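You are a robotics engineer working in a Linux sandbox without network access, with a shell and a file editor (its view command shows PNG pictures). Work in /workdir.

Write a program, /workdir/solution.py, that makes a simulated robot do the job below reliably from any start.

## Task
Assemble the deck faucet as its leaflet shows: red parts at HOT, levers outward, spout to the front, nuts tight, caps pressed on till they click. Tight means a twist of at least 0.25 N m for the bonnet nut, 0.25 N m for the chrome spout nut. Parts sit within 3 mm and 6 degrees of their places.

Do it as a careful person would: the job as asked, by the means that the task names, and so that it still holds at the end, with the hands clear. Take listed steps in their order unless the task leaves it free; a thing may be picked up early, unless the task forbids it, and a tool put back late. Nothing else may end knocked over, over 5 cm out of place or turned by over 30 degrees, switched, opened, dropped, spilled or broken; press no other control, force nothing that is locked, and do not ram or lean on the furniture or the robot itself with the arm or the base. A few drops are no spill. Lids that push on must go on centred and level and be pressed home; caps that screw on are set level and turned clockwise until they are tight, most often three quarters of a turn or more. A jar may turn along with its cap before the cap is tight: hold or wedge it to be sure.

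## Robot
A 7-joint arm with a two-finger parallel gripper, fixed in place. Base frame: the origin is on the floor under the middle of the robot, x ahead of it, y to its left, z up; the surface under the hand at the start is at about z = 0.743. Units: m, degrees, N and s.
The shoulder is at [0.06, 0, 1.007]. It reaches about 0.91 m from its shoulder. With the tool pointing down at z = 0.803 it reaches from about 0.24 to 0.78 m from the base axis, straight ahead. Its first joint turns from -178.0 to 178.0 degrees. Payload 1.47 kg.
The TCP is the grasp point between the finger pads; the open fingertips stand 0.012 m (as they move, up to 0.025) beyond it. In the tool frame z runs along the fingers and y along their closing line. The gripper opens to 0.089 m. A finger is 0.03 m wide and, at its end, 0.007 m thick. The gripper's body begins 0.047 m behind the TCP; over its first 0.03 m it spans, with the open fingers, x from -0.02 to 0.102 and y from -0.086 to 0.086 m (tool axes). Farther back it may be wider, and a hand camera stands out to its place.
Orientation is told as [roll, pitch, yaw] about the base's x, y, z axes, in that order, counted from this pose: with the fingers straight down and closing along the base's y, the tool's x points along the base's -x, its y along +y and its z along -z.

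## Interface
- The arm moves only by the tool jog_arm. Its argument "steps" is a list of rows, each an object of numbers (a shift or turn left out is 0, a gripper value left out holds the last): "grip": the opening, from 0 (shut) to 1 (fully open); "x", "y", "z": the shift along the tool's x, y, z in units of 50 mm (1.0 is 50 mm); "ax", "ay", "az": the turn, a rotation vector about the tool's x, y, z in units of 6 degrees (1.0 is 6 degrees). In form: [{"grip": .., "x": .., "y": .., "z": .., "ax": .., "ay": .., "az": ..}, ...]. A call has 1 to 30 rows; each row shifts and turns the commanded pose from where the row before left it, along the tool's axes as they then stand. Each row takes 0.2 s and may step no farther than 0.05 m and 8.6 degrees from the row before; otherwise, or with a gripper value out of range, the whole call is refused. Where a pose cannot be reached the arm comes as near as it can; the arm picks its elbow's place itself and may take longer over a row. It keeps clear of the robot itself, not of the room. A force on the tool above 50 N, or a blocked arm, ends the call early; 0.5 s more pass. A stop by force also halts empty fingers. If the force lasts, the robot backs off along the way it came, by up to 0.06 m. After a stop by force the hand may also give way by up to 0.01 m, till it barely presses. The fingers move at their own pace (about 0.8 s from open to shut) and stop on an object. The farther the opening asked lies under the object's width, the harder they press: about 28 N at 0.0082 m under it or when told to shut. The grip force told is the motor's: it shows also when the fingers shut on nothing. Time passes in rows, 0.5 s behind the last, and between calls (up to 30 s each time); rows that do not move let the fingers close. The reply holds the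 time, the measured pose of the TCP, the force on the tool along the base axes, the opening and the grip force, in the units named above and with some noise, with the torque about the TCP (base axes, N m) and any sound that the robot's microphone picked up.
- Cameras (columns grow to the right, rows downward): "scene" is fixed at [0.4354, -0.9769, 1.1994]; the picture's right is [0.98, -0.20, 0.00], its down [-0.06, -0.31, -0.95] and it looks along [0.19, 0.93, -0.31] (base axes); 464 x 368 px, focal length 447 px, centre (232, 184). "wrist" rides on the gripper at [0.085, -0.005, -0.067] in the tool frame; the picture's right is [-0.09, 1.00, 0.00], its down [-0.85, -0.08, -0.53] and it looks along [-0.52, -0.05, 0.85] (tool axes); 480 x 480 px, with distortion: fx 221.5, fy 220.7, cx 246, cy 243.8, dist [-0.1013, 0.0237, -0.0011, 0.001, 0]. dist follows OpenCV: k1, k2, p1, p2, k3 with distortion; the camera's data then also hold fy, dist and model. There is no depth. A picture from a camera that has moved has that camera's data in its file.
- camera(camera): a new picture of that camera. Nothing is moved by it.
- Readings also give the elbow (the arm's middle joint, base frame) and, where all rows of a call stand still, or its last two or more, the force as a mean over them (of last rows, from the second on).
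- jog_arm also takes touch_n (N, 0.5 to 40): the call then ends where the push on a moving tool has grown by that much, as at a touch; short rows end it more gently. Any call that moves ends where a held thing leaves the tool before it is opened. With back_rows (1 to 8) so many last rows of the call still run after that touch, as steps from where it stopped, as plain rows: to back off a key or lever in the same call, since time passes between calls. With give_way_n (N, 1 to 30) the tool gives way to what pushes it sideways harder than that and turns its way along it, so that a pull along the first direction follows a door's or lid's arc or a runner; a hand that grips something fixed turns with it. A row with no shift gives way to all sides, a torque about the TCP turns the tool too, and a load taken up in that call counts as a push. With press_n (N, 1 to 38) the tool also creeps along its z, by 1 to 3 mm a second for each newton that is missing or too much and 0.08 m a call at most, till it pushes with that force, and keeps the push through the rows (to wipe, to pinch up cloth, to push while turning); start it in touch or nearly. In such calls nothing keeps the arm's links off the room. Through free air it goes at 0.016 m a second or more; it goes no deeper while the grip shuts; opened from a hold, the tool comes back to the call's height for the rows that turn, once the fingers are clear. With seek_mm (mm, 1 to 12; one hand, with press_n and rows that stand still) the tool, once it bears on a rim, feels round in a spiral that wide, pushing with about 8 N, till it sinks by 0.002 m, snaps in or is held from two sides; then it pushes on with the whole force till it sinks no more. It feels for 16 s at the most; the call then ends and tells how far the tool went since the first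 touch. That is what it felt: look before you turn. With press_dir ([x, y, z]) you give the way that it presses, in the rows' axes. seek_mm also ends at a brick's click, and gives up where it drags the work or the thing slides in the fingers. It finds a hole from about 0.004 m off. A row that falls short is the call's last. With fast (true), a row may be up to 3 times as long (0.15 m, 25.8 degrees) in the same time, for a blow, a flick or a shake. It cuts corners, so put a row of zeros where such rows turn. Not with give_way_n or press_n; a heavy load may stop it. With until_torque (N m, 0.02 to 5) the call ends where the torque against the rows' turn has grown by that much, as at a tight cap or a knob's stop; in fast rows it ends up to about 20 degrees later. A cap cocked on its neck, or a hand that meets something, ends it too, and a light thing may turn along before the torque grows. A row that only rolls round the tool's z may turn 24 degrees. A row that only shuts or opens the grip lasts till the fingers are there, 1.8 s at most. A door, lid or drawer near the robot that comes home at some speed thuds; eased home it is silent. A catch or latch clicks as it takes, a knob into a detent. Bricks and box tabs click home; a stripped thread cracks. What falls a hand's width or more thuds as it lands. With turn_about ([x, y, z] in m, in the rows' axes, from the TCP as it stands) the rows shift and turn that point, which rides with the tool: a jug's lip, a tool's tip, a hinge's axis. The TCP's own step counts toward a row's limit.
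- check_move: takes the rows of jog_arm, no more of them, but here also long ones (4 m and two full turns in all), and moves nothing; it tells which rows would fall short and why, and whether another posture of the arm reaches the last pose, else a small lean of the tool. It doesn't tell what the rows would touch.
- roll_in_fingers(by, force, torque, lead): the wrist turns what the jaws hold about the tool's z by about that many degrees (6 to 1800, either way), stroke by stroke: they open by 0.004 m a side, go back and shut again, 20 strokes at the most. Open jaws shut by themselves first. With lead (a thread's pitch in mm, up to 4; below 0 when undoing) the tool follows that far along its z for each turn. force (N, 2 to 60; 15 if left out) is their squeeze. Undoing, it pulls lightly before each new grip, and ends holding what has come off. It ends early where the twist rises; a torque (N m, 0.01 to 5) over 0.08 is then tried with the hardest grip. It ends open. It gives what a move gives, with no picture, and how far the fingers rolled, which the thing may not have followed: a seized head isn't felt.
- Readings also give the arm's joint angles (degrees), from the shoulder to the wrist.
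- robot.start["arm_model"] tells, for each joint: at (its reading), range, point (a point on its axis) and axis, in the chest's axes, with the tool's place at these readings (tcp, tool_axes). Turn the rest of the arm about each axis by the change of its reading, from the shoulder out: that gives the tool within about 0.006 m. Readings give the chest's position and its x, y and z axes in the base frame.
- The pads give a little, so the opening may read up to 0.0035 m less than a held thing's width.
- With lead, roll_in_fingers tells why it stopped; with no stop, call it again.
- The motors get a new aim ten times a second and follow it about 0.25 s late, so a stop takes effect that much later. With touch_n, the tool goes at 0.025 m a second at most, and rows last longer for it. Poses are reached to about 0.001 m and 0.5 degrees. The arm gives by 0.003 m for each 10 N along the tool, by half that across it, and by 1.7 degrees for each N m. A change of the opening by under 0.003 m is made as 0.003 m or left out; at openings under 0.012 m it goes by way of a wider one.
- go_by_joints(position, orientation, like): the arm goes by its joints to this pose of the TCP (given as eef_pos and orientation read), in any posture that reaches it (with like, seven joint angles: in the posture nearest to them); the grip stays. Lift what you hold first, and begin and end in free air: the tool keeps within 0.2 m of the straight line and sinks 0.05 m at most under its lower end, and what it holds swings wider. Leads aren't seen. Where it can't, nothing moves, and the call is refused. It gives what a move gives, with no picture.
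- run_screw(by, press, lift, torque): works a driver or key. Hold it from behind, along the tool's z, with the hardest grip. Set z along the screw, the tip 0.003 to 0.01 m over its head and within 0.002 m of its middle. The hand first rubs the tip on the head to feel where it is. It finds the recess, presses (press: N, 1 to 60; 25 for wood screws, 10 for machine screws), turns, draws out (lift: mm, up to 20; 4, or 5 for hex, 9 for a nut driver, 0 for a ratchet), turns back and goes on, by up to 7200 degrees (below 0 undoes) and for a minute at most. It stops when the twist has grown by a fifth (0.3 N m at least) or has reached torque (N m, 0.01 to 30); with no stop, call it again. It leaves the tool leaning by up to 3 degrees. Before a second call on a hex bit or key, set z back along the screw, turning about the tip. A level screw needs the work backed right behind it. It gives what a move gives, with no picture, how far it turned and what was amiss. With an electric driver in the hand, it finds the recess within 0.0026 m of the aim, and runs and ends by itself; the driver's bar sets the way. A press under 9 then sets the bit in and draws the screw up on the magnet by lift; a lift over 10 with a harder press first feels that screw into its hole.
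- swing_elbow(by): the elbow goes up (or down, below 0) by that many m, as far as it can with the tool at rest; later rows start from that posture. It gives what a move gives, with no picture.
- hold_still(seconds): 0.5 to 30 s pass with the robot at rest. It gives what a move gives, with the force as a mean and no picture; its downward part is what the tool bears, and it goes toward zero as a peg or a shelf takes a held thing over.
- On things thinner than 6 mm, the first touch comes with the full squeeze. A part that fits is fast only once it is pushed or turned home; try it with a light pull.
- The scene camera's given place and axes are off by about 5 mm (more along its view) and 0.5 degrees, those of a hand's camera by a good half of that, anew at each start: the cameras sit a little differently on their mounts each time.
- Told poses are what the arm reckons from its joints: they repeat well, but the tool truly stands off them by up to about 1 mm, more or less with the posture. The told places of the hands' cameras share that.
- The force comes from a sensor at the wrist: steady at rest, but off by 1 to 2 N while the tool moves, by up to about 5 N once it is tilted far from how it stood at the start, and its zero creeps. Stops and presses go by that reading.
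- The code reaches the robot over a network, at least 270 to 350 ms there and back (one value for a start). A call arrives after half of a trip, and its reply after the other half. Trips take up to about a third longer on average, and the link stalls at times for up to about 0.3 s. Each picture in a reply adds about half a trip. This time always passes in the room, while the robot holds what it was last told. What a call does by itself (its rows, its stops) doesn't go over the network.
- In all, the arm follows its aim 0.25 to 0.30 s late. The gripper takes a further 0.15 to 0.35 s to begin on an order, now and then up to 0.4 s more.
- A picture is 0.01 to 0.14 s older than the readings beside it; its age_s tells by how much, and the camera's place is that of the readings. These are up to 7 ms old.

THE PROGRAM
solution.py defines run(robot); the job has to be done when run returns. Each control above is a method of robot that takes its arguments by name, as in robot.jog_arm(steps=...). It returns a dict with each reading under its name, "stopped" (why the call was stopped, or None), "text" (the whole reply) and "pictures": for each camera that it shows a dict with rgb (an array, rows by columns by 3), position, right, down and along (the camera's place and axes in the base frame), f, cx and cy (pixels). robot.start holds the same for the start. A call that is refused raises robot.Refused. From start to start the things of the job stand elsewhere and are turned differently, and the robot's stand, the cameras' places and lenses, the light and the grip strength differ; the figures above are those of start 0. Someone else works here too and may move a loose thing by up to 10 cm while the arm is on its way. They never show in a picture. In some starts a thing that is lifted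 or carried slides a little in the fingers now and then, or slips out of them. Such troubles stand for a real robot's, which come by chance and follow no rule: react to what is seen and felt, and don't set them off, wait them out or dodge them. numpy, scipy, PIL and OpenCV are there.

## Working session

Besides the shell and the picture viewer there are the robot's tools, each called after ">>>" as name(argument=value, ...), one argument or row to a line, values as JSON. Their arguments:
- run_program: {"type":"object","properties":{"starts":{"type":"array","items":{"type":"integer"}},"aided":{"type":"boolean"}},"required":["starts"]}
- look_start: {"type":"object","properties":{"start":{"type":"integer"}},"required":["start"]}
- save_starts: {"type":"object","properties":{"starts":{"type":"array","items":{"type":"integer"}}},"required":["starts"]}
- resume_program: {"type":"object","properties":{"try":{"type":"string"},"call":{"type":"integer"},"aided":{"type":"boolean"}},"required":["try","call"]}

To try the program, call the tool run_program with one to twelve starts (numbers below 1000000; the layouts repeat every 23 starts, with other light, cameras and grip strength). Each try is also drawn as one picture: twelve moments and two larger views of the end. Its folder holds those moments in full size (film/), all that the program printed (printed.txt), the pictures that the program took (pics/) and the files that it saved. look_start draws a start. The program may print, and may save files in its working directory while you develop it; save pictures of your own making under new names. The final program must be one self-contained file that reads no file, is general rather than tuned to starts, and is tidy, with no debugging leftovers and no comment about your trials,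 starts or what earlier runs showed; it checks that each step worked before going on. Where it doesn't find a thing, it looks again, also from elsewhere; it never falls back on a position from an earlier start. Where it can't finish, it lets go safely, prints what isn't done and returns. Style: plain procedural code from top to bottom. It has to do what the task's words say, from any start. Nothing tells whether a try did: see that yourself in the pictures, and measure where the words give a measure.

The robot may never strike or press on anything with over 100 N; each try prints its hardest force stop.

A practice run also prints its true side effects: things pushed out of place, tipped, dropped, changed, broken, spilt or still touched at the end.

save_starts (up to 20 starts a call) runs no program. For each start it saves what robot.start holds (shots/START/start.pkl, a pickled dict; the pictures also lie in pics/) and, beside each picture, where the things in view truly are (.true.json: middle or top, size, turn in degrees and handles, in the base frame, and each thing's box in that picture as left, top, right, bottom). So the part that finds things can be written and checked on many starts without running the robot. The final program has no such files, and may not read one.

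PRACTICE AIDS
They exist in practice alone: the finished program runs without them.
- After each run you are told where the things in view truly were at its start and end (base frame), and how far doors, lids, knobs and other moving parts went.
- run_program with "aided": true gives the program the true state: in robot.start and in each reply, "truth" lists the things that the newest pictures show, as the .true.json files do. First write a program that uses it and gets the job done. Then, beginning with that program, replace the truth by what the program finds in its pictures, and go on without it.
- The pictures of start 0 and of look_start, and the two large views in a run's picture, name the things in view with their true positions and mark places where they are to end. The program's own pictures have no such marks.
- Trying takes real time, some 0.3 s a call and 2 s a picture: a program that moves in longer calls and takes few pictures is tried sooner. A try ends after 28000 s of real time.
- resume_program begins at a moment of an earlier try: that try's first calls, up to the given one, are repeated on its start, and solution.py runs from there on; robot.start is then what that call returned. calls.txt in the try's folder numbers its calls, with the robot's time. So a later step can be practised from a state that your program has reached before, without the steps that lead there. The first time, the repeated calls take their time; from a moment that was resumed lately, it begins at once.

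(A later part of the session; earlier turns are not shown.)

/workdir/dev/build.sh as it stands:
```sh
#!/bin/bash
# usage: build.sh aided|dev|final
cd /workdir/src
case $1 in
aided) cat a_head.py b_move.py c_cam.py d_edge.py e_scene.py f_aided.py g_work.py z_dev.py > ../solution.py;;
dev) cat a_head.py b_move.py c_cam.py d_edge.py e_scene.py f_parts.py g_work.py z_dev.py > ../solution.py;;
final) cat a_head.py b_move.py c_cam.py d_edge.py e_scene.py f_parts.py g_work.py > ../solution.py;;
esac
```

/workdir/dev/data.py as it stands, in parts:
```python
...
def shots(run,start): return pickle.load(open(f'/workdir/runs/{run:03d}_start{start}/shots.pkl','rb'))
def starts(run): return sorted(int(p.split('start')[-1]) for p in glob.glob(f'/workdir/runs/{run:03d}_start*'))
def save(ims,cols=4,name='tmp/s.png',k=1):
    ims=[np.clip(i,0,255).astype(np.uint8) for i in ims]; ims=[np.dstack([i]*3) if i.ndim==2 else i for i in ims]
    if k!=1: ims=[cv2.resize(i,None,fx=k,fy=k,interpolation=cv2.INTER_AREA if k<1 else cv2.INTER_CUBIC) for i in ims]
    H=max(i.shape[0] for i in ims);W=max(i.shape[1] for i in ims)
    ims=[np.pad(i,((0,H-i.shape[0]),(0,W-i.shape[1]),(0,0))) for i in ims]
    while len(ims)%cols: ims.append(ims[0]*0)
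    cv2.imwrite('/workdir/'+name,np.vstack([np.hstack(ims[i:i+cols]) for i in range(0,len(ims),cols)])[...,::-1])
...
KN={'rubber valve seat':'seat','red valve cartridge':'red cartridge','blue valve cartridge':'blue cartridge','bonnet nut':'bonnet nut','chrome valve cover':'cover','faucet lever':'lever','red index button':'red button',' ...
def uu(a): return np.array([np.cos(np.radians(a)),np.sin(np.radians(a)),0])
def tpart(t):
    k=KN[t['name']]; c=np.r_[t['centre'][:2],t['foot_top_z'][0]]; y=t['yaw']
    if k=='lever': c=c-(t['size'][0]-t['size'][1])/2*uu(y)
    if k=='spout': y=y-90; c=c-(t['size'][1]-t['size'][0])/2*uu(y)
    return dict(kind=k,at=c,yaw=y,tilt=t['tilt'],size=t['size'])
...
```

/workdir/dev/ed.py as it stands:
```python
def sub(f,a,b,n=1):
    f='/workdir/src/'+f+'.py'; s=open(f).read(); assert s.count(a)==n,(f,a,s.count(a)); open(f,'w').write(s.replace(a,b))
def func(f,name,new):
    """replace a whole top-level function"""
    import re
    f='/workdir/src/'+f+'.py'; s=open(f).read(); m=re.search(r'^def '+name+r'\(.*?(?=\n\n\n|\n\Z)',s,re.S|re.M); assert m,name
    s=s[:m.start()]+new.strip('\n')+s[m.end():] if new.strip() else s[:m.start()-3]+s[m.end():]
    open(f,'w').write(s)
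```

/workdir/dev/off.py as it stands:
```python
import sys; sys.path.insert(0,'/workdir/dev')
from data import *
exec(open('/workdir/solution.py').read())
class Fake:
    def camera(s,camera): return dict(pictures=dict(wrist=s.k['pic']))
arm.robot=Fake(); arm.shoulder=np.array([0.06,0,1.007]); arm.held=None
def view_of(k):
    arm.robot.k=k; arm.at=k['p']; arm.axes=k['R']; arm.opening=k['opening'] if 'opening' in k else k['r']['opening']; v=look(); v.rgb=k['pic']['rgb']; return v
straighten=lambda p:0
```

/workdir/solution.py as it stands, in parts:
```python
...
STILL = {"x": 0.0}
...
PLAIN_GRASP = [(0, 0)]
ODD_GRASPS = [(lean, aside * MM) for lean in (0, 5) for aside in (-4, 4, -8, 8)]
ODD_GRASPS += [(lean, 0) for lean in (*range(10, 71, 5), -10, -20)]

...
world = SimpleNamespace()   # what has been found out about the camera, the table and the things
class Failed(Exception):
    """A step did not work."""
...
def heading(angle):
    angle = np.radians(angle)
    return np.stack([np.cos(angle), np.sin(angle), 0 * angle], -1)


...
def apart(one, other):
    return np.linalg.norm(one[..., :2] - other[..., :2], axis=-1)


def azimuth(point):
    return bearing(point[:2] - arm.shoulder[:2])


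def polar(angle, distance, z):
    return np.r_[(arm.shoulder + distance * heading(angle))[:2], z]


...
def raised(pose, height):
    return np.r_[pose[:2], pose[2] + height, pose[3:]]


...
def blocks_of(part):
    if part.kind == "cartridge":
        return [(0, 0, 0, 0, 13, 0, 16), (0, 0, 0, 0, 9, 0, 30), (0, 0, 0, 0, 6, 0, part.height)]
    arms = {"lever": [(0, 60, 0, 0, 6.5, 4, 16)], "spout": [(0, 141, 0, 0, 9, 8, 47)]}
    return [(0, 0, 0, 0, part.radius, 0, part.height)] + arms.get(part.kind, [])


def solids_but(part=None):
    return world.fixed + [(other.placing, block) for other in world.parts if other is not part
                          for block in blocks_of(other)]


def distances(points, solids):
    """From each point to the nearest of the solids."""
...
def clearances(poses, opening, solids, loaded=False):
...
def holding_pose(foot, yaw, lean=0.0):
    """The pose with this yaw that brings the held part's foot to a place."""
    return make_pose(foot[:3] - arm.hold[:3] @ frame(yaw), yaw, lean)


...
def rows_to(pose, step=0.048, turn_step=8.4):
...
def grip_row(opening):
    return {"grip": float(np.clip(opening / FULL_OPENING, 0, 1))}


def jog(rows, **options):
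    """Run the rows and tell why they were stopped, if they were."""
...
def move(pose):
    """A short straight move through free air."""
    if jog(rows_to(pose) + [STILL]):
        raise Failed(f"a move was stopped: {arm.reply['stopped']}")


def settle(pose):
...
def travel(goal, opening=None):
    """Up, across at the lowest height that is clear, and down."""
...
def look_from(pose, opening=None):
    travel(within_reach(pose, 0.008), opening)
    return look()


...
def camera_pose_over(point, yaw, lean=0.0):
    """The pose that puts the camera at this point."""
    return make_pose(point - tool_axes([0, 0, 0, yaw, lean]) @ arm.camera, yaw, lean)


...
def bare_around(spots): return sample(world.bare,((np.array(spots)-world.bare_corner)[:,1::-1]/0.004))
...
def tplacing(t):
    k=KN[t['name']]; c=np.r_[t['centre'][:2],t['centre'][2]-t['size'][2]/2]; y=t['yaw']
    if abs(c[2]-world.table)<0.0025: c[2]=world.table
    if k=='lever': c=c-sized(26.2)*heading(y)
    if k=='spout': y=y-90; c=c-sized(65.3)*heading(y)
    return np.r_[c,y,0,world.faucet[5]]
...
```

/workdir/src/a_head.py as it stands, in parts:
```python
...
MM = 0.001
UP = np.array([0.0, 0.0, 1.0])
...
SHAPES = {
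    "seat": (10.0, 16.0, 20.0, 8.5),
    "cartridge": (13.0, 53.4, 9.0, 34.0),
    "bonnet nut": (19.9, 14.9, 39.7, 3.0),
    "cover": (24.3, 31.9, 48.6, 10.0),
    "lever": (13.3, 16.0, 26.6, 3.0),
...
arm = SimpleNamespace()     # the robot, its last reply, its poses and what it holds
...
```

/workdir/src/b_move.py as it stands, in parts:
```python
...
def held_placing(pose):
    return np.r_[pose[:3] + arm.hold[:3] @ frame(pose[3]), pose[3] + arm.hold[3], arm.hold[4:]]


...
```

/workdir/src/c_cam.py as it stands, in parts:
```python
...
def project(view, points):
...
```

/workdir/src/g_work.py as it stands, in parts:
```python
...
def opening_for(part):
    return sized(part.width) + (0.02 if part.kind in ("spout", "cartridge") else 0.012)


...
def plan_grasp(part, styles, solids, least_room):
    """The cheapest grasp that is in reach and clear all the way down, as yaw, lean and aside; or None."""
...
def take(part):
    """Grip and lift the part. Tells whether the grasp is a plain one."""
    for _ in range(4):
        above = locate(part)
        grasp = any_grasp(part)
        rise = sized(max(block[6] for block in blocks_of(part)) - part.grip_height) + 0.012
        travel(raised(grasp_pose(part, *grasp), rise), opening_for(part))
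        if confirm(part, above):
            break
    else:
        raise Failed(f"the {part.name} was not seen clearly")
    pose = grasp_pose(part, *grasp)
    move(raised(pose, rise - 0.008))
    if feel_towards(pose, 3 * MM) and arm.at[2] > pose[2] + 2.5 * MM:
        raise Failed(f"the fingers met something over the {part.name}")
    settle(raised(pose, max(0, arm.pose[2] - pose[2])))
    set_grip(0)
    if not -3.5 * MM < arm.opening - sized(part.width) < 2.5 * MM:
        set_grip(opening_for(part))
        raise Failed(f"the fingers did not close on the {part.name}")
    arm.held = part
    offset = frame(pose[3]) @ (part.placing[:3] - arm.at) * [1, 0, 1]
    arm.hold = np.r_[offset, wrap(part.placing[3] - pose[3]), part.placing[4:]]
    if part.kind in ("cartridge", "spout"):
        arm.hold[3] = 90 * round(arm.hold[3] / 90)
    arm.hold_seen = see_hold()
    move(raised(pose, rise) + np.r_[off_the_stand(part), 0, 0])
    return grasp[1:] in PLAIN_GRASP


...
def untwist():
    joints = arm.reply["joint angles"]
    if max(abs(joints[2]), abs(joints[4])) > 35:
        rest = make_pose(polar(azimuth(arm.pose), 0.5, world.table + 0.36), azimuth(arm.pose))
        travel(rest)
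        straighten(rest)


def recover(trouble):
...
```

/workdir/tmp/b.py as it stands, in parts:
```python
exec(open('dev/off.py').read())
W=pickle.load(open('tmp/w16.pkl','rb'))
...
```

>>> run_program(
  starts=[2,5,6,13],
  aided=true,
)

```text
start 2: the program crashed; ended at 1229 s after 644 calls; force stops 0; side effects: none; picture: runs/019_start2/film.png
truly, at the start (base frame, m): rubber valve seat middle [0.749, -0.226, 0.739], turned 74.0 degrees; red valve cartridge middle [0.676, -0.301, 0.759], turned 122.0 degrees; chrome valve cover middle [0.598, -0.236, 0.748], turned 84.0 degrees; faucet lever middle [0.618, -0.429, 0.739], turned 159.0 degrees; white bearing ring middle [0.814, -0.204, 0.735], turned 102.0 degrees; rubber valve seat middle [0.697, 0.107, 0.739], turned 90.0 degrees; blue valve cartridge middle [0.545, 0.083, 0.759], turned 35.0 degrees; chrome valve cover middle [0.57, 0.283, 0.748], turned 79.0 degrees; faucet lever middle [0.433, 0.322, 0.739], turned 175.0 degrees; white bearing ring middle [0.771, 0.127, 0.735], turned 111.0 degrees; swing spout middle [0.763, -0.004, 0.769], turned -171.0 degrees; bonnet nut middle [0.671, -0.213, 0.738], turned 100.0 degrees; red index button middle [0.559, 0.165, 0.737], turned 87.0 degrees; bonnet nut middle [0.634, 0.205, 0.738], turned 80.0 degrees; blue index button middle [0.772, -0.348, 0.737], turned 98.0 degrees; chrome spout nut middle [0.716, 0.308, 0.737], turned 92.0 degrees
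truly, at the end (base frame, m): chrome valve cover middle [0.661, -0.13, 0.826], turned 94.0 degrees; faucet lever middle [0.665, -0.157, 0.853], turned -81.0 degrees; white bearing ring middle [0.645, -0.021, 0.867], turned 125.0 degrees; chrome valve cover middle [0.628, 0.087, 0.826], turned 59.0 degrees; faucet lever middle [0.624, 0.116, 0.853], turned 97.0 degrees; white bearing ring middle [0.644, -0.02, 0.821], turned 113.0 degrees; swing spout middle [0.715, -0.012, 0.849], turned 97.0 degrees; red index button middle [0.661, -0.129, 0.87], turned -22.0 degrees; blue index button middle [0.628, 0.088, 0.87], turned 132.0 degrees; chrome spout nut middle [0.644, -0.021, 0.889], turned 84.0 degrees; black dome cap middle [0.52, -0.29, 0.739], turned 124.0 degrees; faucet leaflet middle [0.412, -0.038, 0.871], turned 96.0 degrees
bonnet nut turned 1408.3548233997285
bonnet nut turned 1520.4965255989648
Stopped: there is no room to turn the spout nut. Not done: spout nut at the post, cap at the post
Traceback (most recent call last):
  File "solution.py", line 1013, in run
    try: _run(H(robot))
         ~~~~^^^^^^^^^^
  File "solution.py", line 975, in run
    travel(make_pose(polar(azimuth(arm.pose), 0.5, world.table + 0.36), azimuth(arm.pose)))
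    ~~~~~~^^^^^^^^^^^^^^^^^^^^^^^^^^^^^^^^^^^^^^^^^^^^^^^^^^^^^^^^^^^^^^^^^^^^^^^^^^^^^^^^^
  File "solution.py", line 328, in travel
    raise Failed(f"a move was stopped: {arm.reply['stopped']}")
<run_path>.Failed: a move was stopped: stopped in row 3: the held thing left the tool; the commanded pose is now the measured one

start 5: the program ran to its end; ended at 906 s after 457 calls; force stops 0; side effects: none; picture: runs/019_start5/film.png
truly, at the start (base frame, m): rubber valve seat middle [0.501, 0.026, 0.748], turned -92.0 degrees; red valve cartridge middle [0.625, -0.367, 0.767], turned -74.0 degrees; chrome valve cover middle [0.734, 0.037, 0.756], turned -97.0 degrees; faucet lever middle [0.782, 0.216, 0.748], turned -10.0 degrees; white bearing ring middle [0.58, -0.031, 0.744], turned -92.0 degrees; rubber valve seat middle [0.572, -0.3, 0.748], turned -119.0 degrees; blue valve cartridge middle [0.65, 0.118, 0.767], turned -126.0 degrees; chrome valve cover middle [0.672, -0.46, 0.756], turned -141.0 degrees; faucet lever middle [0.619, -0.626, 0.748], turned 17.0 degrees; white bearing ring middle [0.467, -0.254, 0.744], turned -76.0 degrees; swing spout middle [0.521, -0.162, 0.775], turned -16.0 degrees; bonnet nut middle [0.678, 0.018, 0.747], turned -114.0 degrees; red index button middle [0.481, -0.406, 0.746], turned -74.0 degrees; bonnet nut middle [0.586, -0.421, 0.747], turned -83.0 degrees; blue index button middle [0.47, 0.081, 0.746], turned -138.0 degrees; chrome spout nut middle [0.755, 0.162, 0.746], turned -83.0 degrees
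truly, at the end (base frame, m): red valve cartridge middle [0.662, -0.081, 0.847], turned 83.0 degrees; chrome valve cover middle [0.734, 0.037, 0.756], turned -97.0 degrees; faucet lever middle [0.716, 0.194, 0.748], turned -9.0 degrees; white bearing ring middle [0.58, -0.031, 0.744], turned -92.0 degrees; rubber valve seat middle [0.635, -0.283, 0.812], turned -92.0 degrees; blue valve cartridge middle [0.369, -0.374, 0.767], turned -121.0 degrees; chrome valve cover middle [0.331, -0.49, 0.756], turned -166.0 degrees; faucet lever middle [0.305, -0.625, 0.748], turned -1.0 degrees; white bearing ring middle [0.467, -0.254, 0.744], turned -76.0 degrees; swing spout middle [0.521, -0.162, 0.775], turned -16.0 degrees; bonnet nut middle [0.581, 0.207, 0.747], turned -93.0 degrees; red index button middle [0.481, -0.406, 0.746], turned -74.0 degrees; bonnet nut middle [0.586, -0.421, 0.747], turned -83.0 degrees; blue index button middle [0.47, 0.081, 0.746], turned -138.0 degrees; chrome spout nut middle [0.547, 0.315, 0.746], turned -62.0 degrees; black dome cap middle [0.695, -0.29, 0.748], turned -116.0 degrees
Trying again: not in truth.
Trying again: not in truth.
Trying again: the red cartridge did not go home at HOT.
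Trying again: the red cartridge did not go home at HOT.
Trying again: the blue cartridge did not go home at COLD.
Trying again: the blue cartridge did not go home at COLD.
Trying again: the blue cartridge did not go home at COLD.
Trying again: the blue cartridge did not go home at COLD.
Trying again: a move was stopped: stopped in row 2: the held thing left the tool; the commanded pose is now the measured one.
Stopped: the blue cartridge could not be fitted at COLD. Not done: blue cartridge at COLD, bonnet nut at HOT, bonnet nut at COLD, cover at HOT, cover at COLD, lever at HOT, lever at COLD, red button at HOT, blue button at COLD, ring at the post, spout at the post, ring at the post, spout nut at the post, cap at the post

start 6: the program ran to its end; ended at 357 s after 196 calls; force stops 0; side effects: none; picture: runs/019_start6/film.png
truly, at the start (base frame, m): rubber valve seat middle [0.516, 0.264, 0.741], turned -83.0 degrees; red valve cartridge middle [0.567, 0.37, 0.76], turned -61.0 degrees; chrome valve cover middle [0.676, 0.269, 0.749], turned -62.0 degrees; faucet lever middle [0.529, 0.418, 0.741], turned 6.0 degrees; white bearing ring middle [0.595, 0.123, 0.737], turned -76.0 degrees; rubber valve seat middle [0.621, -0.214, 0.741], turned -64.0 degrees; blue valve cartridge middle [0.705, -0.155, 0.76], turned -108.0 degrees; chrome valve cover middle [0.878, -0.163, 0.749], turned -84.0 degrees; faucet lever middle [0.767, -0.329, 0.741], turned -10.0 degrees; white bearing ring middle [0.591, -0.099, 0.737], turned -60.0 degrees; swing spout middle [0.549, 0.048, 0.769], turned 13.0 degrees; bonnet nut middle [0.595, 0.295, 0.741], turned -87.0 degrees; red index button middle [0.484, -0.136, 0.739], turned -92.0 degrees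; bonnet nut middle [0.73, -0.214, 0.741], turned -91.0 degrees; blue index button middle [0.43, 0.248, 0.739], turned -117.0 degrees; chrome spout nut middle [0.653, 0.389, 0.739], turned -69.0 degrees
truly, at the end (base frame, m): red valve cartridge middle [0.644, 0.172, 0.841], turned -77.0 degrees; chrome valve cover middle [0.676, 0.269, 0.749], turned -62.0 degrees; faucet lever middle [0.529, 0.418, 0.741], turned 6.0 degrees; white bearing ring middle [0.434, 0.143, 0.737], turned -68.0 degrees; rubber valve seat middle [0.689, -0.028, 0.805], turned -37.0 degrees; blue valve cartridge middle [0.667, -0.218, 0.743], turned 82.0 degrees; chrome valve cover middle [0.522, -0.282, 0.749], turned -105.0 degrees; faucet lever middle [0.661, -0.332, 0.741], turned -14.0 degrees; white bearing ring middle [0.591, -0.099, 0.737], turned -60.0 degrees; swing spout middle [0.549, 0.048, 0.769], turned 13.0 degrees; bonnet nut middle [0.595, 0.295, 0.741], turned -87.0 degrees; red index button middle [0.484, -0.136, 0.739], turned -92.0 degrees; bonnet nut middle [0.73, -0.214, 0.741], turned -91.0 degrees; blue index button middle [0.43, 0.248, 0.739], turned -117.0 degrees; chrome spout nut middle [0.653, 0.389, 0.739], turned -69.0 degrees; black dome cap middle [0.757, -0.064, 0.741], turned -116.0 degrees
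Trying again: a move was stopped: stopped in row 6: the held thing left the tool; the commanded pose is now the measured one.
Trying again: the fingers met something over the blue cartridge.
Trying again: the fingers met something over the blue cartridge.
Trying again: the fingers met something over the blue cartridge.
Trying again: the fingers met something over the blue cartridge.
Stopped: the blue cartridge could not be fitted at COLD. Not done: blue cartridge at COLD, bonnet nut at HOT, bonnet nut at COLD, cover at HOT, cover at COLD, lever at HOT, lever at COLD, red button at HOT, blue button at COLD, ring at the post, spout at the post, ring at the post, spout nut at the post, cap at the post

start 13: the program ran to its end; ended at 563 s after 272 calls; force stops 0; side effects: none; picture: runs/019_start13/film.png
truly, at the start (base frame, m): rubber valve seat middle [0.543, -0.271, 0.746], turned -73.0 degrees; red valve cartridge middle [0.583, -0.357, 0.766], turned -83.0 degrees; chrome valve cover middle [0.719, -0.001, 0.755], turned -82.0 degrees; faucet lever middle [0.597, 0.248, 0.746], turned -4.0 degrees; white bearing ring middle [0.423, -0.1, 0.742], turned -107.0 degrees; rubber valve seat middle [0.638, 0.036, 0.746], turned -87.0 degrees; blue valve cartridge middle [0.507, 0.127, 0.766], turned -88.0 degrees; chrome valve cover middle [0.735, -0.46, 0.755], turned -112.0 degrees; faucet lever middle [0.54, -0.501, 0.746], turned 10.0 degrees; white bearing ring middle [0.466, -0.326, 0.742], turned -88.0 degrees; swing spout middle [0.504, -0.136, 0.775], turned -3.0 degrees; bonnet nut middle [0.368, -0.274, 0.746], turned -94.0 degrees; red index button middle [0.412, -0.351, 0.745], turned -66.0 degrees; bonnet nut middle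 [0.602, -0.444, 0.746], turned -93.0 degrees; blue index button middle [0.641, 0.164, 0.745], turned -69.0 degrees; chrome spout nut middle [0.801, 0.114, 0.744], turned -97.0 degrees
truly, at the end (base frame, m): red valve cartridge middle [0.628, -0.039, 0.847], turned -93.0 degrees; chrome valve cover middle [0.719, -0.001, 0.755], turned -82.0 degrees; faucet lever middle [0.597, 0.248, 0.746], turned -4.0 degrees; white bearing ring middle [0.423, -0.1, 0.742], turned -107.0 degrees; blue valve cartridge middle [0.618, -0.249, 0.847], turned -93.0 degrees; chrome valve cover middle [0.384, -0.576, 0.755], turned -135.0 degrees; faucet lever middle [0.54, -0.501, 0.746], turned 10.0 degrees; white bearing ring middle [0.466, -0.326, 0.742], turned -88.0 degrees; swing spout middle [0.504, -0.136, 0.775], turned -3.0 degrees; bonnet nut middle [0.628, -0.039, 0.835], turned 148.0 degrees; red index button middle [0.412, -0.351, 0.745], turned -66.0 degrees; bonnet nut middle [0.618, -0.249, 0.842], turned -49.0 degrees; blue index button middle [0.641, 0.164, 0.745], turned -69.0 degrees; chrome spout nut middle [0.54, 0.359, 0.747], turned -67.0 degrees; black dome cap middle [0.414, 0.069, 0.746], turned -87.0 degrees; faucet leaflet middle [0.855, -0.194, 0.877], turned -92.0 degrees
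bonnet nut turned 1624.7611475278102
Trying again: the bonnet nut did not go home at COLD.
Trying again: the hand cannot get at the bonnet nut.
Trying again: the hand cannot get at the bonnet nut.
Trying again: the hand cannot get at the bonnet nut.
Trying again: the hand cannot get at the bonnet nut.
Stopped: the bonnet nut could not be fitted at COLD. Not done: bonnet nut at COLD, cover at HOT, cover at COLD, lever at HOT, lever at COLD, red button at HOT, blue button at COLD, ring at the post, spout at the post, ring at the post, spout nut at the post, cap at the post
```

```bash
cd /workdir; for d in runs/019_*; do echo $d; wc -l $d/log.txt; cat $d/printed.txt | cut -c1-200 | head -20; done
```

```text
runs/019_start13
270 runs/019_start13/log.txt
bonnet nut turned 1624.7611475278102
Trying again: the bonnet nut did not go home at COLD.
Trying again: the hand cannot get at the bonnet nut.
Trying again: the hand cannot get at the bonnet nut.
Trying again: the hand cannot get at the bonnet nut.
Trying again: the hand cannot get at the bonnet nut.
Stopped: the bonnet nut could not be fitted at COLD. Not done: bonnet nut at COLD, cover at HOT, cover at COLD, lever at HOT, lever at COLD, red button at HOT, blue button at COLD, ring at the post, s
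runs/019_start2
642 runs/019_start2/log.txt
bonnet nut turned 1408.3548233997285
bonnet nut turned 1520.4965255989648
Stopped: there is no room to turn the spout nut. Not done: spout nut at the post, cap at the post
Traceback (most recent call last):
  File "solution.py", line 1013, in run
    try: _run(H(robot))
         ~~~~^^^^^^^^^^
  File "solution.py", line 975, in run
    travel(make_pose(polar(azimuth(arm.pose), 0.5, world.table + 0.36), azimuth(arm.pose)))
    ~~~~~~^^^^^^^^^^^^^^^^^^^^^^^^^^^^^^^^^^^^^^^^^^^^^^^^^^^^^^^^^^^^^^^^^^^^^^^^^^^^^^^^^
  File "solution.py", line 328, in travel
    raise Failed(f"a move was stopped: {arm.reply['stopped']}")
<run_path>.Failed: a move was stopped: stopped in row 3: the held thing left the tool; the commanded pose is now the measured one
runs/019_start5
447 runs/019_start5/log.txt
Trying again: not in truth.
Trying again: not in truth.
Trying again: the red cartridge did not go home at HOT.
Trying again: the red cartridge did not go home at HOT.
Trying again: the blue cartridge did not go home at COLD.
Trying again: the blue cartridge did not go home at COLD.
Trying again: the blue cartridge did not go home at COLD.
Trying again: the blue cartridge did not go home at COLD.
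Trying again: a move was stopped: stopped in row 2: the held thing left the tool; the commanded pose is now the measured one.
Stopped: the blue cartridge could not be fitted at COLD. Not done: blue cartridge at COLD, bonnet nut at HOT, bonnet nut at COLD, cover at HOT, cover at COLD, lever at HOT, lever at COLD, red button a
runs/019_start6
192 runs/019_start6/log.txt
Trying again: a move was stopped: stopped in row 6: the held thing left the tool; the commanded pose is now the measured one.
Trying again: the fingers met something over the blue cartridge.
Trying again: the fingers met something over the blue cartridge.
Trying again: the fingers met something over the blue cartridge.
Trying again: the fingers met something over the blue cartridge.
Stopped: the blue cartridge could not be fitted at COLD. Not done: blue cartridge at COLD, bonnet nut at HOT, bonnet nut at COLD, cover at HOT, cover at COLD, lever at HOT, lever at COLD, red button a
```

```bash
cd /workdir && cat > dev/lg.py <<'E'
"""usage: lg.py run start from to [regex]: compact log in the faucet's frame (mm)"""
import sys,re; sys.path.insert(0,'/workdir/dev')
from data import *
run,start,a,b=map(int,sys.argv[1:5]); D=shots(run,start); F=D['world']['faucet']; R=np.array([uu(F[3]),uu(F[3]+90),[0,0,1]])
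L={int(l.split()[0]):l for l in open(f'/workdir/runs/{run:03d}_start{start}/log.txt') if l[0].isdigit()}
f=lambda v,n=1:','.join('%.*f'%(n,x) for x in v)
print('faucet',F)
C={c['n']:c for c in D['calls']}
for n in range(a,b+1):
    if n not in L or (len(sys.argv)>5 and not re.search(sys.argv[5],L[n])): continue
    if n not in C: print(n,'/'.join(L[n].strip().split(' ',1)[1].split('/')[-2:])); continue
    c=C[n]; r=c['r']; m=re.search(r'TRUE (\[.*\]) (\S+) tilt (\S+)',L[n])
    t=' T %s y%.0f t%s'%(f(R@(eval(m[1])-F[:3])*1000),float(m[2])-F[3],m[3]) if m else ''
    print(n,'/'.join(c['tag'].split('/')[-2:]),f(R@(r['eef_pos']-F[:3])*1000),'y%.0f'%((r['orientation'][2]-F[3])%360-180),'F',f(R@r['contact_force'],0),'Tz%.2f'%r['torque'][2],'o%.1f'%(r['opening']*1000),c['ex'][:70]+t)
E
grep -n "set_on\|recover" runs/019_start5/log.txt | awk '{print $1,$3,$4}' | awk -F: '{print $2}' | awk '{k=$2; if(k~/check_hold/) printf "%s ",$1}'; echo; grep "left the tool" runs/019_start*/log.txt | cut -c1-150; grep -m1 "recover" runs/019_start13/log.txt | cut -c1-50
```

```text
runs/019_start13/log.txt:266 546.7 fit/set_on bonnet nut [0.6269, -0.2569, 0.9231] [1.0, 0.9, 175.7] F [-0.2, 0.6, -3.4] Tz -0.01 o 0.0 stopped in row
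runs/019_start2/log.txt:644 1228.7 travel None [0.6434, -0.0203, 1.0055] [0.1, -0.1, -171.0] F [-0.4, 0.5, -0.4] Tz 0.0 o 0.0 stopped in row 3: the he
runs/019_start5/log.txt:455 898.5 fit/take/move blue cartridge [0.3683, -0.3699, 0.8306] [0.3, -0.1, 149.1] F [0.3, -0.1, -0.5] Tz 0.0 o 0.0 stopped i
runs/019_start6/log.txt:162 285.8 fit/set_on/travel blue cartridge [0.7004, -0.0934, 0.9174] [0.1, -0.1, 176.6] F [0.1, -0.4, -0.6] Tz -0.01 o 0.0 hea
267 548.8 fit/recover bonnet nut [0.6266, -0.2558,
```

```bash
cd /workdir && python dev/lg.py 19 13 254 267; python dev/lg.py 19 6 154 163; grep "check_hold" runs/019_start5/log.txt | awk '{printf "%s ",$1}'
```

```text
faucet [ 0.6217 -0.1439  0.7994 -2.6462  0.      1.0366]
254 take/set_grip -5.8,-300.8,-32.1 y-40 F -0,0,0 Tz0.00 o40.5  T -5.9,-300.7,-53.4 y-90 t0
255 take/see_hold picture 52
256 take/move -6.2,-300.0,-7.9 y-40 F -0,0,-1 Tz0.00 o40.5  T -6.9,-299.8,-29.4 y-90 t0
257 set_on/travel 0.8,-104.5,116.1 y0 F -0,1,-1 Tz0.00 o40.5  T 0.1,-105.2,94.6 y-50 t0
258 set_on/check_hold picture 53
259 settle/move 0.0,-105.2,106.6 y-0 F -0,1,-1 Tz0.00 o40.5  T -0.9,-105.3,84.6 y-50 t0
260 settle/move 0.1,-105.1,106.6 y-0 F -0,1,-1 Tz0.00 o40.5  T -0.9,-105.3,84.6 y-50 t0
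261 settle/move 0.1,-105.1,106.6 y-0 F -0,1,-1 Tz0.00 o40.5  T -0.9,-105.3,84.6 y-50 t0
262 settle/move 0.5,-103.8,106.6 y-0 F -0,0,-1 Tz0.00 o40.5  T 0.1,-104.2,84.6 y-50 t1
263 settle/move -0.3,-104.6,106.5 y-0 F -1,0,-1 Tz-0.01 o40.5  T -0.9,-105.3,84.6 y-50 t0
264 lower_onto/feel_towards 1.0,-104.1,65.0 y0 F 3,0,0 Tz0.03 o40.5 stopped in row 24: touch T 1.1,-105.2,42.6 y-42 t0
265 set_on/lower_onto 2.4,-104.6,64.0 y-1 F -11,7,9 Tz0.03 o39.6 the tool went since the first touch: [0.0013, -0.0005, -0.0009] T 1.1,-105.2,42.6 y-46 t0
266 fit/set_on 10.4,-112.7,123.7 y-2 F -0,1,-3 Tz-0.01 o0.0 stopped in row 6: the held thing left the tool T 1.1,-105.2,42.6 y-46 t0
267 fit/recover 10.0,-111.6,169.2 y-2 F -0,0,-0 Tz0.00 o0.0  T 1.1,-105.2,42.6 y-46 t0
faucet [ 0.6657  0.0741  0.7939 12.7241  0.      1.0134]
154 settle/move -12.4,-232.4,-0.3 y-31 F 0,-0,-0 Tz0.00 o29.2  T -12.2,-232.1,-33.9 y-121 t0
155 settle/move -12.1,-231.6,0.8 y-31 F -0,-1,-0 Tz0.00 o29.2  T -12.2,-232.1,-33.9 y-121 t0
156 settle/move -11.6,-232.8,-0.6 y-31 F -0,-0,-1 Tz0.00 o29.2  T -12.2,-232.1,-33.9 y-121 t0
157 settle/move -12.1,-231.3,0.6 y-31 F 0,-0,-0 Tz0.00 o29.2  T -12.2,-232.1,-33.9 y-121 t0
158 settle/move -12.4,-232.4,0.5 y-31 F 0,0,-0 Tz0.00 o29.2  T -12.2,-232.1,-33.9 y-121 t0
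159 take/set_grip -12.4,-232.2,-0.1 y-31 F -0,-0,-0 Tz0.01 o9.2  T -12.4,-233.1,-33.9 y-121 t1
160 take/see_hold picture 39
161 take/move -12.4,-232.2,31.7 y-31 F 0,-0,-1 Tz0.00 o9.2  T -12.4,-233.1,-1.9 y-121 t1
162 set_on/travel -3.1,-171.0,123.5 y-16 F 0,-0,-1 Tz-0.01 o0.0 heard: thud | stopped in row 6: the held thing left the tool T -59.4,-277.8,-50.9 y31 t106
163 fit/recover -3.7,-171.4,167.5 y-16 F -0,-1,-1 Tz0.00 o0.0  T -59.4,-277.8,-50.9 y31 t106
181 202 223 233 263 268 292 314 324 350 360 387 393 418 428 
```

```bash
cd /workdir && python dev/lg.py 19 5 217 245 "set_grip|travel|feel|lower|take/move|fit/set_on "; python dev/lg.py 19 5 308 336 "set_grip|travel|feel|lower|take/move|fit/set_on ";  python dev/lg.py 19 5 452 456
```

```text
faucet [ 0.6491 -0.1801  0.8007 -7.4583  0.      1.0063]
217 take/feel_towards -160.2,-353.5,-1.5 y-87 F 1,-0,0 Tz0.00 o29.3  T -160.5,-353.7,-33.7 y-87 t0
219 take/set_grip -160.4,-353.7,-1.4 y-87 F 1,-0,-0 Tz0.00 o9.2  T -161.5,-353.8,-33.7 y-87 t1
221 take/move -161.0,-354.0,30.6 y-87 F 0,0,-1 Tz0.00 o9.2  T -162.5,-354.0,-1.7 y-87 t1
222 set_on/travel 0.0,102.6,102.0 y-90 F 0,0,-1 Tz0.00 o8.8  T -0.3,102.0,66.3 y-90 t0
229 lower_onto/feel_towards 0.2,100.7,89.2 y-90 F 1,0,-1 Tz-0.01 o8.8 stopped in row 6: touch T -0.0,100.0,53.3 y-90 t0
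230 set_on/lower_onto 1.4,104.2,82.3 y-91 F 0,1,0 Tz0.01 o9.2 the tool went since the first touch: [0.0011, 0.003, -0.0001] | stoppe T 0.7,102.1,47.3 y-91 t5
231 fit/set_on 0.7,103.7,98.7 y-91 F 0,0,-2 Tz0.00 o9.2  T 0.8,101.1,64.3 y-91 t4
232 set_on/travel 0.0,100.9,103.1 y-0 F -0,0,-1 Tz-0.01 o9.2  T 0.1,99.0,68.3 y0 t4
239 lower_onto/feel_towards -0.4,102.1,92.5 y-0 F -1,0,-1 Tz0.00 o9.2 stopped in row 3: touch T -0.0,100.0,58.3 y0 t4
240 set_on/lower_onto -1.0,101.7,87.2 y-0 F 0,0,0 Tz0.00 o9.2 the tool went since the first touch: [-0.0008, -0.0003, -0.0053] | sto T -1.0,99.8,52.3 y0 t3
241 set_on/lower_onto -0.1,100.9,85.1 y0 F 2,3,5 Tz0.01 o9.2 the tool went since the first touch: [0.0005, -0.0007, -0.0022] T -0.0,100.0,52.3 y0 t0
242 fit/set_on -2.1,98.6,94.4 y-0 F 0,0,-1 Tz0.00 o9.2  T -1.6,96.7,61.3 y-1 t4
244 set_aside/travel -208.7,128.5,10.1 y4 F 0,0,-1 Tz0.00 o9.2  T -208.5,128.2,-22.7 y3 t4
245 set_aside/feel_towards -208.1,128.6,-0.5 y4 F 0,-0,-0 Tz0.00 o9.2 stopped in row 9: touch T -207.5,128.3,-33.7 y3 t4
faucet [ 0.6491 -0.1801  0.8007 -7.4583  0.      1.0063]
310 take/set_grip -37.4,295.9,-1.2 y61 F 0,0,-1 Tz0.00 o9.2  T -36.6,294.9,-33.7 y-119 t1
312 take/move -38.0,296.0,30.9 y61 F 0,0,-1 Tz0.00 o9.2  T -37.8,295.7,-1.7 y-119 t1
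313 set_on/travel 0.1,-100.8,105.0 y90 F 0,0,-1 Tz0.00 o9.2  T -0.8,-101.8,72.3 y-91 t1
320 lower_onto/feel_towards 0.4,-101.9,89.7 y90 F 1,-1,-0 Tz-0.01 o9.2 stopped in row 5: touch T -0.7,-102.8,57.3 y-91 t1
321 set_on/lower_onto 0.8,-102.3,82.7 y90 F 1,-0,-1 Tz0.02 o8.8 the tool went since the first touch: [0.0004, -0.0006, -0.0066] | stop T 0.4,-103.7,50.3 y-90 t1
322 fit/set_on 1.4,-102.5,99.5 y90 F 0,-0,-1 Tz0.00 o8.8  T 0.4,-103.7,67.3 y-90 t0
323 set_on/travel 0.5,-100.8,103.9 y0 F 0,0,-1 Tz0.01 o8.8  T 0.3,-102.7,71.3 y180 t0
330 lower_onto/feel_towards 0.2,-101.8,89.6 y0 F 1,0,-1 Tz0.00 o8.8 stopped in row 6: touch T 0.4,-103.7,57.3 y180 t0
331 set_on/lower_onto -1.5,-101.2,83.8 y-1 F 4,-2,6 Tz0.05 o8.8 the tool went since the first touch: [-0.0016, 0.0011, -0.0054] T -0.7,-102.8,52.3 y178 t1
332 fit/set_on -4.8,-101.2,92.7 y-0 F 0,0,-1 Tz0.00 o9.2  T -3.7,-103.2,61.3 y179 t6
334 set_aside/travel -247.8,-183.4,11.0 y-20 F 0,-0,-1 Tz0.00 o8.8  T -246.1,-185.4,-23.7 y159 t5
335 set_aside/feel_towards -247.7,-185.3,1.4 y-20 F -0,-1,-0 Tz0.01 o8.8 stopped in row 9: touch T -246.9,-186.5,-33.7 y159 t5
336 let_go/set_grip -247.7,-185.3,1.4 y-20 F -0,-0,-1 Tz0.00 o29.3  T -244.8,-187.2,-33.7 y159 t0
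faucet [ 0.6491 -0.1801  0.8007 -7.4583  0.      1.0063]
452 settle/move -254.0,-225.1,-1.2 y-23 F 0,0,-0 Tz-0.02 o29.3  T -254.0,-224.7,-33.7 y-114 t0
453 take/set_grip -254.1,-224.7,-1.9 y-23 F 0,-0,-0 Tz0.00 o9.2  T -253.9,-225.7,-33.7 y-114 t1
454 take/see_hold picture 86
455 take/move -253.7,-224.6,29.9 y-23 F 0,-0,-0 Tz0.00 o0.0 stopped in row 2: the held thing left the tool T -251.7,-227.5,-33.7 y-114 t2
456 fit/recover -253.3,-224.5,166.4 y-23 F 0,-0,-0 Tz-0.01 o0.0  T -252.5,-228.6,-33.7 y-114 t0
```

```bash
cd /workdir && grep -h "since the first touch" runs/019_start*/log.txt | sed 's/.*first touch: \[[^]]*\]//; s/TRUE.*//' | sed 's/row [0-9]*/row N/' | sort | uniq -c; cat > dev/trouble.py <<'E'
import sys,re; sys.path.insert(0,'/workdir/dev')
from data import *
from scipy.spatial.transform import Rotation
for run in map(int,sys.argv[1:]):
  for s in starts(run):
    D=shots(run,s); out=[]; last=None; lifts=0; known=[]
    for c in D['calls']:
        r=c['r']; T=[t for t in r.get('truth') or [] if t['name'] in KN]; p=np.array(r['eef_pos']); R=Rotation.from_euler('xyz',r['orientation'],degrees=True).as_matrix()@np.diag([-1.,1,-1])
        if 'left the tool' in c['ex']: out.append('%d(L%d) DROP %s %s'%(c['n'],lifts,c['part'] and c['part'][0],c['tag'].split('/',1)[-1]))
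        if not T: continue
        t=min(T,key=lambda t:np.linalg.norm(t['centre']-p)); held=r['grip_force']>5 and r['opening']>.004
        if held:
            rel=(t['centre']-p)@R
            if last is None and 'take' in c['tag']: lifts+=1
            if last is not None and last[2]==t['name'] and re.search('travel|move',c['tag']) and (np.linalg.norm(rel-last[0])>.0019 or abs(t['tilt']-last[1])>2.5): out.append('%d(L%d) slide %s %s %s t%d'%(c['n'],lifts,KN[t['name']],c['tag'].split('/')[-1],((rel-last[0])*1000).round(),t['tilt']-last[1]))
            last=rel,t['tilt'],t['name']
        else: last=None
        if c['part'] and c['tag'].endswith('take/travel'):
            t=min([t for t in T if KN[t['name']]==c['part'][0]] or [None],key=lambda t:t and np.linalg.norm(tpart(t)['at']-c['part'][1][:3]))
            d=t and np.linalg.norm((tpart(t)['at']-c['part'][1][:3])[:2])
            if t is None or d>.006: out.append('%d(L%d) MOVED %s %s'%(c['n'],lifts,c['part'][0],d))
    print(run,s,'lifts',lifts,'; '.join(out))
E
python dev/trouble.py 19
```

```text
      8  
     16  | stopped in row N: it sank and bears again, or is held from two sides 
19 2 lifts 25 172(L8) MOVED blue button 0.06203224967708329; 644(L25) DROP None travel
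19 5 lifts 17 162(L7) MOVED seat 0.09995999199679843; 222(L10) slide red cartridge travel [ 1. -1.  3.] t-1; 232(L10) slide red cartridge travel [-2.  2.  0.] t0; 267(L11) slide red cartridge travel [-2. -2.  1.] t0; 323(L13) slide blue cartridge travel [1. 3. 0.] t0; 334(L13) slide blue cartridge travel [ 1. -1.  3.] t-1; 359(L14) slide blue cartridge travel [ 2. -2. -0.] t0; 366(L14) slide blue cartridge travel [-1.  0.  3.] t-1; 392(L15) slide blue cartridge travel [ 1. -2.  0.] t0; 427(L16) slide blue cartridge travel [ 3. -1.  0.] t-1; 455(L17) DROP blue cartridge take/move
19 6 lifts 7 162(L7) DROP blue cartridge set_on/travel
19 13 lifts 10 266(L10) DROP bonnet nut set_on
```

```bash
cd /workdir && rm -f tmp/s.png && cat > tmp/c.py <<'E'
exec(open('dev/off.py').read())
D=shots(19,6); print([t for t in D['shots'][-1]['truth'] if 'blue valve' in t['name']])
D=shots(19,2); vars(world).update(D['world']); ims=[]; seen=set()
rows={}
for k in D['shots']:
    if k['part'] and k['tag'].startswith('fit'):
        n=k['part'][0].replace('blue ','').replace('red ',''); t=k['tag'].split('/')[2] if k['tag'].count('/')>1 else 'fitted'
        v=view_of(k); P=k['part'][1]
        if k['hold'] is not None: arm.hold=k['hold']; P=held_placing(np.r_[k['p'],k['pose'][3:]])
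        c=project(v,P[:3]+UP*SHAPES[n][1]*MM*.6)
        rows.setdefault(t,{})[n]=cv2.getRectSubPix(v.rgb,(100,100),tuple(c))
save([im for t in rows for im in rows[t].values()]+[],9,k=2)
print({t:len(rows[t]) for t in rows})
E
python tmp/c.py
```

```text
[{'name': 'blue valve cartridge', 'centre': [0.666, -0.217, 0.743], 'size': [0.026, 0.026, 0.054], 'yaw': 70.0, 'tilt': 106, 'foot_top_z': [0.722, 0.764]}]
{'locate': 9, 'confirm': 9, 'see_hold': 9, 'check_hold': 9, 'fitted': 8}
```

View /workdir/tmp/s.png

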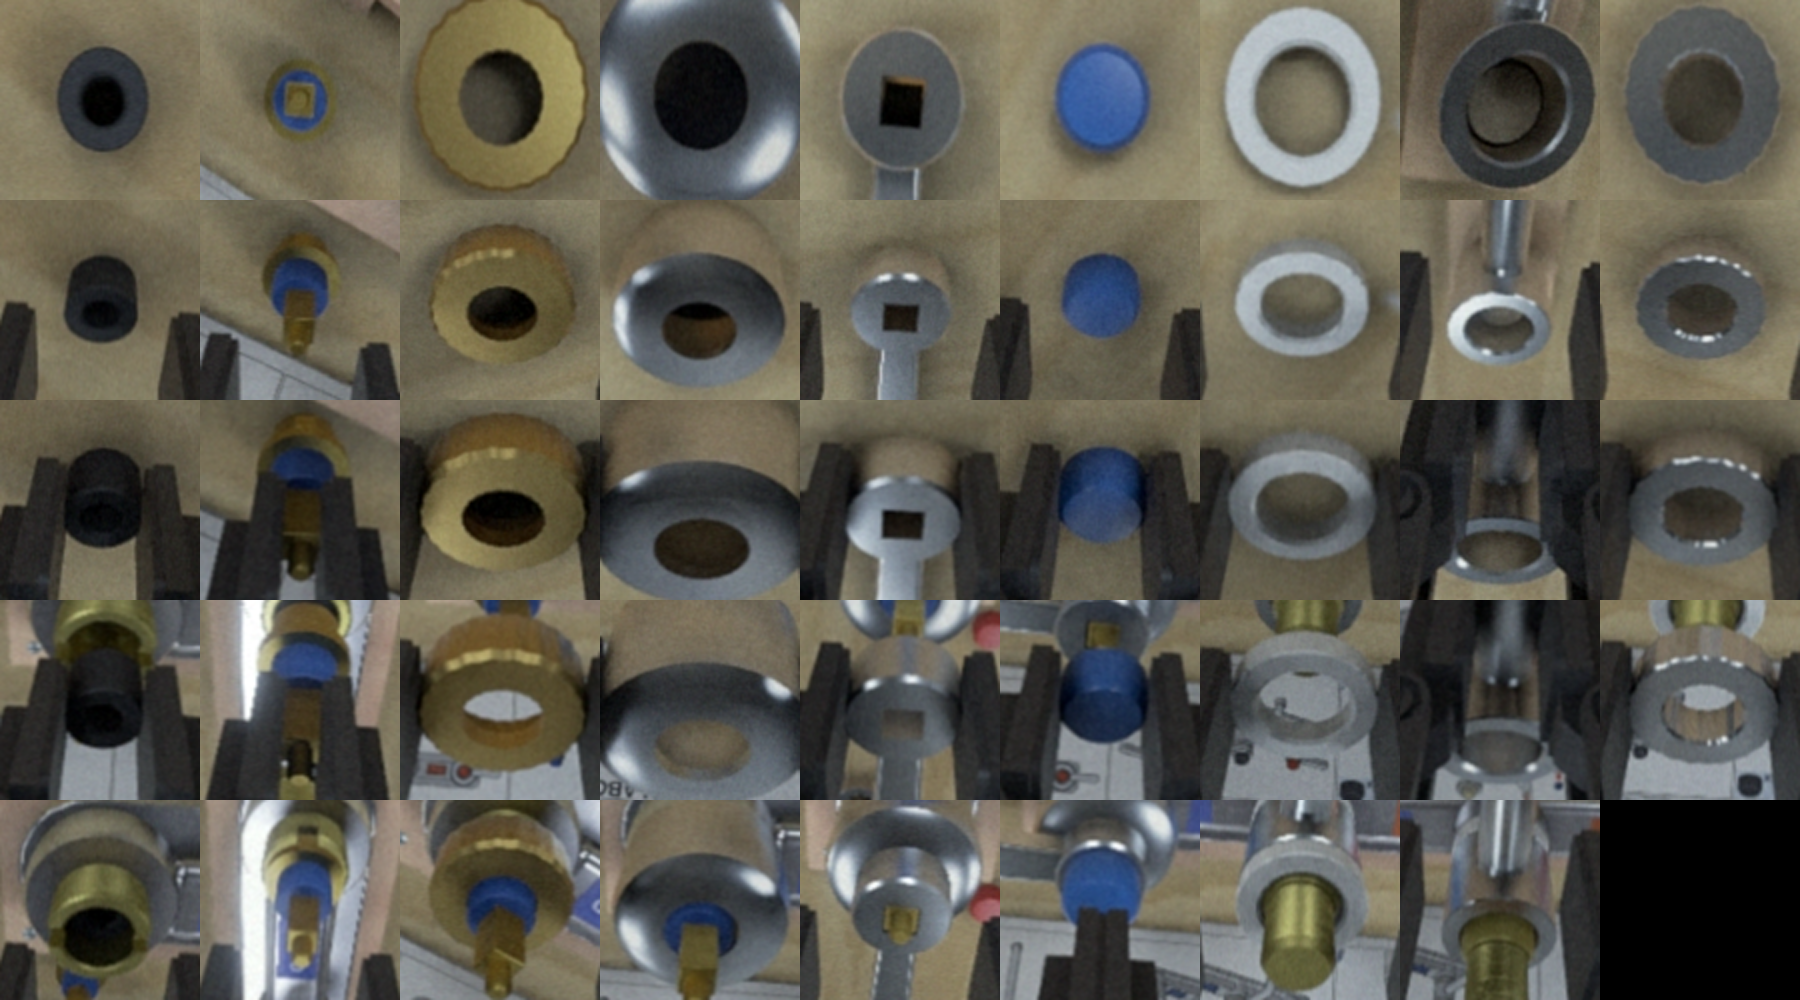

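```bash
cd /workdir && cat > tmp/c.py <<'E'
import sys; sys.path.insert(0,'dev')
from data import *
E={}
for s in starts(19):
    C=shots(19,s)['calls']; n=0
    for c in C:
        if c['goal'] is None or c['r']['stopped']: n=0; continue
        t=c['tag'].split('/'); n=n+1 if 'settle' in t else 0
        k=t[-1]+(str(n) if n else ''); E.setdefault(k,[]).append((np.array(c['r']['eef_pos'])-c['goal'][:3])*1000)
for k,e in E.items():
    e=np.array(e); print(k,len(e),'med',np.median(e,0).round(2),'p50/90 xy',np.percentile(np.hypot(e[:,0],e[:,1]),[50,90]).round(2),'z',np.percentile(abs(e[:,2]),[50,90]).round(2))
E
python tmp/c.py; python dev/lg.py 19 2 300 326 "screw"
```

```text
move 187 med [-0.1  0.1  0.1] p50/90 xy [0.45 0.91] z [0.31 0.77]
travel 263 med [-0.07  0.06 -0.15] p50/90 xy [0.59 1.21] z [0.32 1.03]
feel_towards 65 med [ 0.13 -0.1   0.08] p50/90 xy [0.45 0.81] z [0.37 0.85]
move1 116 med [ 0.1  -0.09  0.05] p50/90 xy [0.45 0.89] z [0.31 0.75]
move2 86 med [0.2  0.   0.02] p50/90 xy [0.54 0.86] z [0.22 0.58]
move3 73 med [-0.09 -0.02  0.01] p50/90 xy [0.5  0.84] z [0.24 0.69]
move4 64 med [ 0.11 -0.06 -0.04] p50/90 xy [0.51 0.83] z [0.24 0.6 ]
move5 61 med [0.   0.01 0.08] p50/90 xy [0.52 0.94] z [0.29 0.75]
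set_grip 144 med [0. 0. 0.] p50/90 xy [0.22 0.86] z [0.18 0.78]
straighten 5 med [ 0.02 -0.04  0.27] p50/90 xy [0.17 1.23] z [0.27 0.54]
lower_onto 8 med [ 0.45 -0.15 -5.7 ] p50/90 xy [1.27 1.6 ] z [ 5.7  20.64]
set_on 13 med [ 0.   -0.2  -0.11] p50/90 xy [0.71 3.19] z [0.81 6.04]
turn_nut 28 med [ 0.15  0.1  -0.41] p50/90 xy [0.59 1.57] z [0.6  1.71]
press_home 6 med [-0.5  -0.15 -0.8 ] p50/90 xy [0.54 0.72] z [0.8 1.4]
recover 19 med [-0.23  0.11 -0.1 ] p50/90 xy [0.5  1.17] z [0.3  1.21]
faucet [   0.644    -0.0213    0.7907 -171.2387    0.        1.0885]
317 screw_down/turn_nut -0.6,108.9,63.8 y8 F -1,-3,-2 Tz0.01 o43.3  T -0.3,109.0,44.3 y72 t0
318 screw_down/set_grip 0.6,109.7,64.6 y9 F -0,-0,0 Tz-0.02 o51.7  T -0.3,109.0,44.3 y72 t0
319 screw_down/turn_nut -0.4,110.2,64.9 y-41 F 0,-1,-1 Tz-0.02 o51.7  T -0.3,109.0,44.3 y72 t0
320 settle/move 0.5,110.6,64.1 y-41 F 0,-0,-0 Tz-0.02 o51.7  T -0.3,109.0,44.3 y72 t0
321 settle/move -0.2,110.1,64.2 y-41 F -0,-0,-0 Tz-0.02 o51.7  T -0.3,109.0,44.3 y72 t0
322 screw_down/set_grip -1.0,109.6,64.4 y-41 F -3,-1,1 Tz-0.04 o42.8  T -0.3,109.0,44.3 y72 t0
323 screw_down/turn_nut -1.0,108.6,62.9 y9 F -4,-2,0 Tz0.01 o42.8  T -0.3,109.0,43.3 y122 t0
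324 screw_down/set_grip -0.9,108.7,62.9 y9 F -0,-0,0 Tz-0.02 o51.2  T -0.3,109.0,43.3 y121 t0
325 screw_down/turn_nut 0.1,110.1,63.2 y-41 F -0,-1,-0 Tz-0.03 o51.2  T -0.3,109.0,43.3 y121 t0
326 settle/move 0.2,110.1,63.1 y-41 F -0,-1,-0 Tz-0.02 o51.2  T -0.3,109.0,43.3 y121 t0
```

```bash
cd /workdir && python - <<'E'
exec(open('dev/ed.py').read())
func('b_move','settle','')
s=open('src/g_work.py').read()
s=s.replace("    settle(raised(pose, max(0, arm.pose[2] - pose[2])))\n","").replace('settle(','move(')
open('src/g_work.py','w').write(s)
sub('a_head','range(10, 71, 5)','range(10, 66, 5)')
sub('b_move','"spout": [(0, 141, 0, 0, 9, 8, 47)]','"spout": [(0, 45, 0, 0, 9, 8, 34), (60, 141, 0, 0, 9, 8, 47)]')
E
dev/build.sh aided; cat >> solution.py <<'E'

def bring_within_reach():
    rng=np.random.default_rng(int(world.faucet[0]*1e6))
    P=sorted(world.parts,key=lambda p:(plan_grasp(p,PLAIN_GRASP,solids_but(p),0.006) is not None,list(SHAPES).index(p.kind)))
    for part in P:
        try:
            take(part); lean=arm.pose[4]; solids=solids_but(part)
            spots=np.array([polar(azimuth(arm.pose)+t,d,world.table) for t in range(-80,81,4) for d in np.arange(.36,.67,.02)])
            room=np.minimum(distances(spots+0.01*UP,[(pl,(*b[:5],-300,b[6])) for pl,b in solids]),bare_around(spots))
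            for k in np.argsort(abs(apart(spots,arm.pose)-.25)+8*(0.1-room).clip(0)):
                pose=holding_pose(spots[k],arm.pose[3]+azimuth(spots[k])-azimuth(arm.pose),lean)
                if clearances([pose],opening_for(part),solids,True).min()>.012: break
            h=rng.uniform(.03,.15); travel(raised(pose,h))
            rows=rows_to(raised(pose,h)+np.r_[0.04*heading(rng.uniform(0,360)),0,0],0.01); rows[0].update(grip_row(opening_for(part))); arm.held=None
            jog(rows+[STILL]*5); how='drop %.2f'%h
        except Failed as e:
            how=str(e)[:60]; arm.held=None
            try: recover(e)
            except Failed: pass
        T=[t for c in ('wrist','scene') for t in arm.robot.camera(camera=c,quiet=True)['truth'] if KN.get(t['name'])==part.name and not any(o is not part and apart(o.placing,tplacing(t))<.005 for o in world.parts)]
        if not T: print(part.name,how,'LOST'); continue
        t=min(T,key=lambda t:apart(np.array(t['centre']),arm.at)); print(part.name,how,'tilt',t['tilt'],'away %.3f'%apart(np.array(t['centre']),arm.at),'z %.3f'%(t['centre'][2]-world.table))
        part.placing=tplacing(t); c=np.array(t['centre'])
        if c[2]<world.table or apart(c,arm.shoulder)<.3: continue
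        try:
            untwist()
            for hh,back in ((.15,0),(.13,.08),(.32,0)):
                pose=camera_pose_over(c+hh*UP+back*heading(azimuth(c)),azimuth(c))
                if clearances([pose],.05,solids_but())[0]>.005 and apart(pose,arm.shoulder)>.24: look_from(pose,.05)
        except Failed as e: print('look',e)
    raise Failed('end')
E
```

```text
(no output)
```

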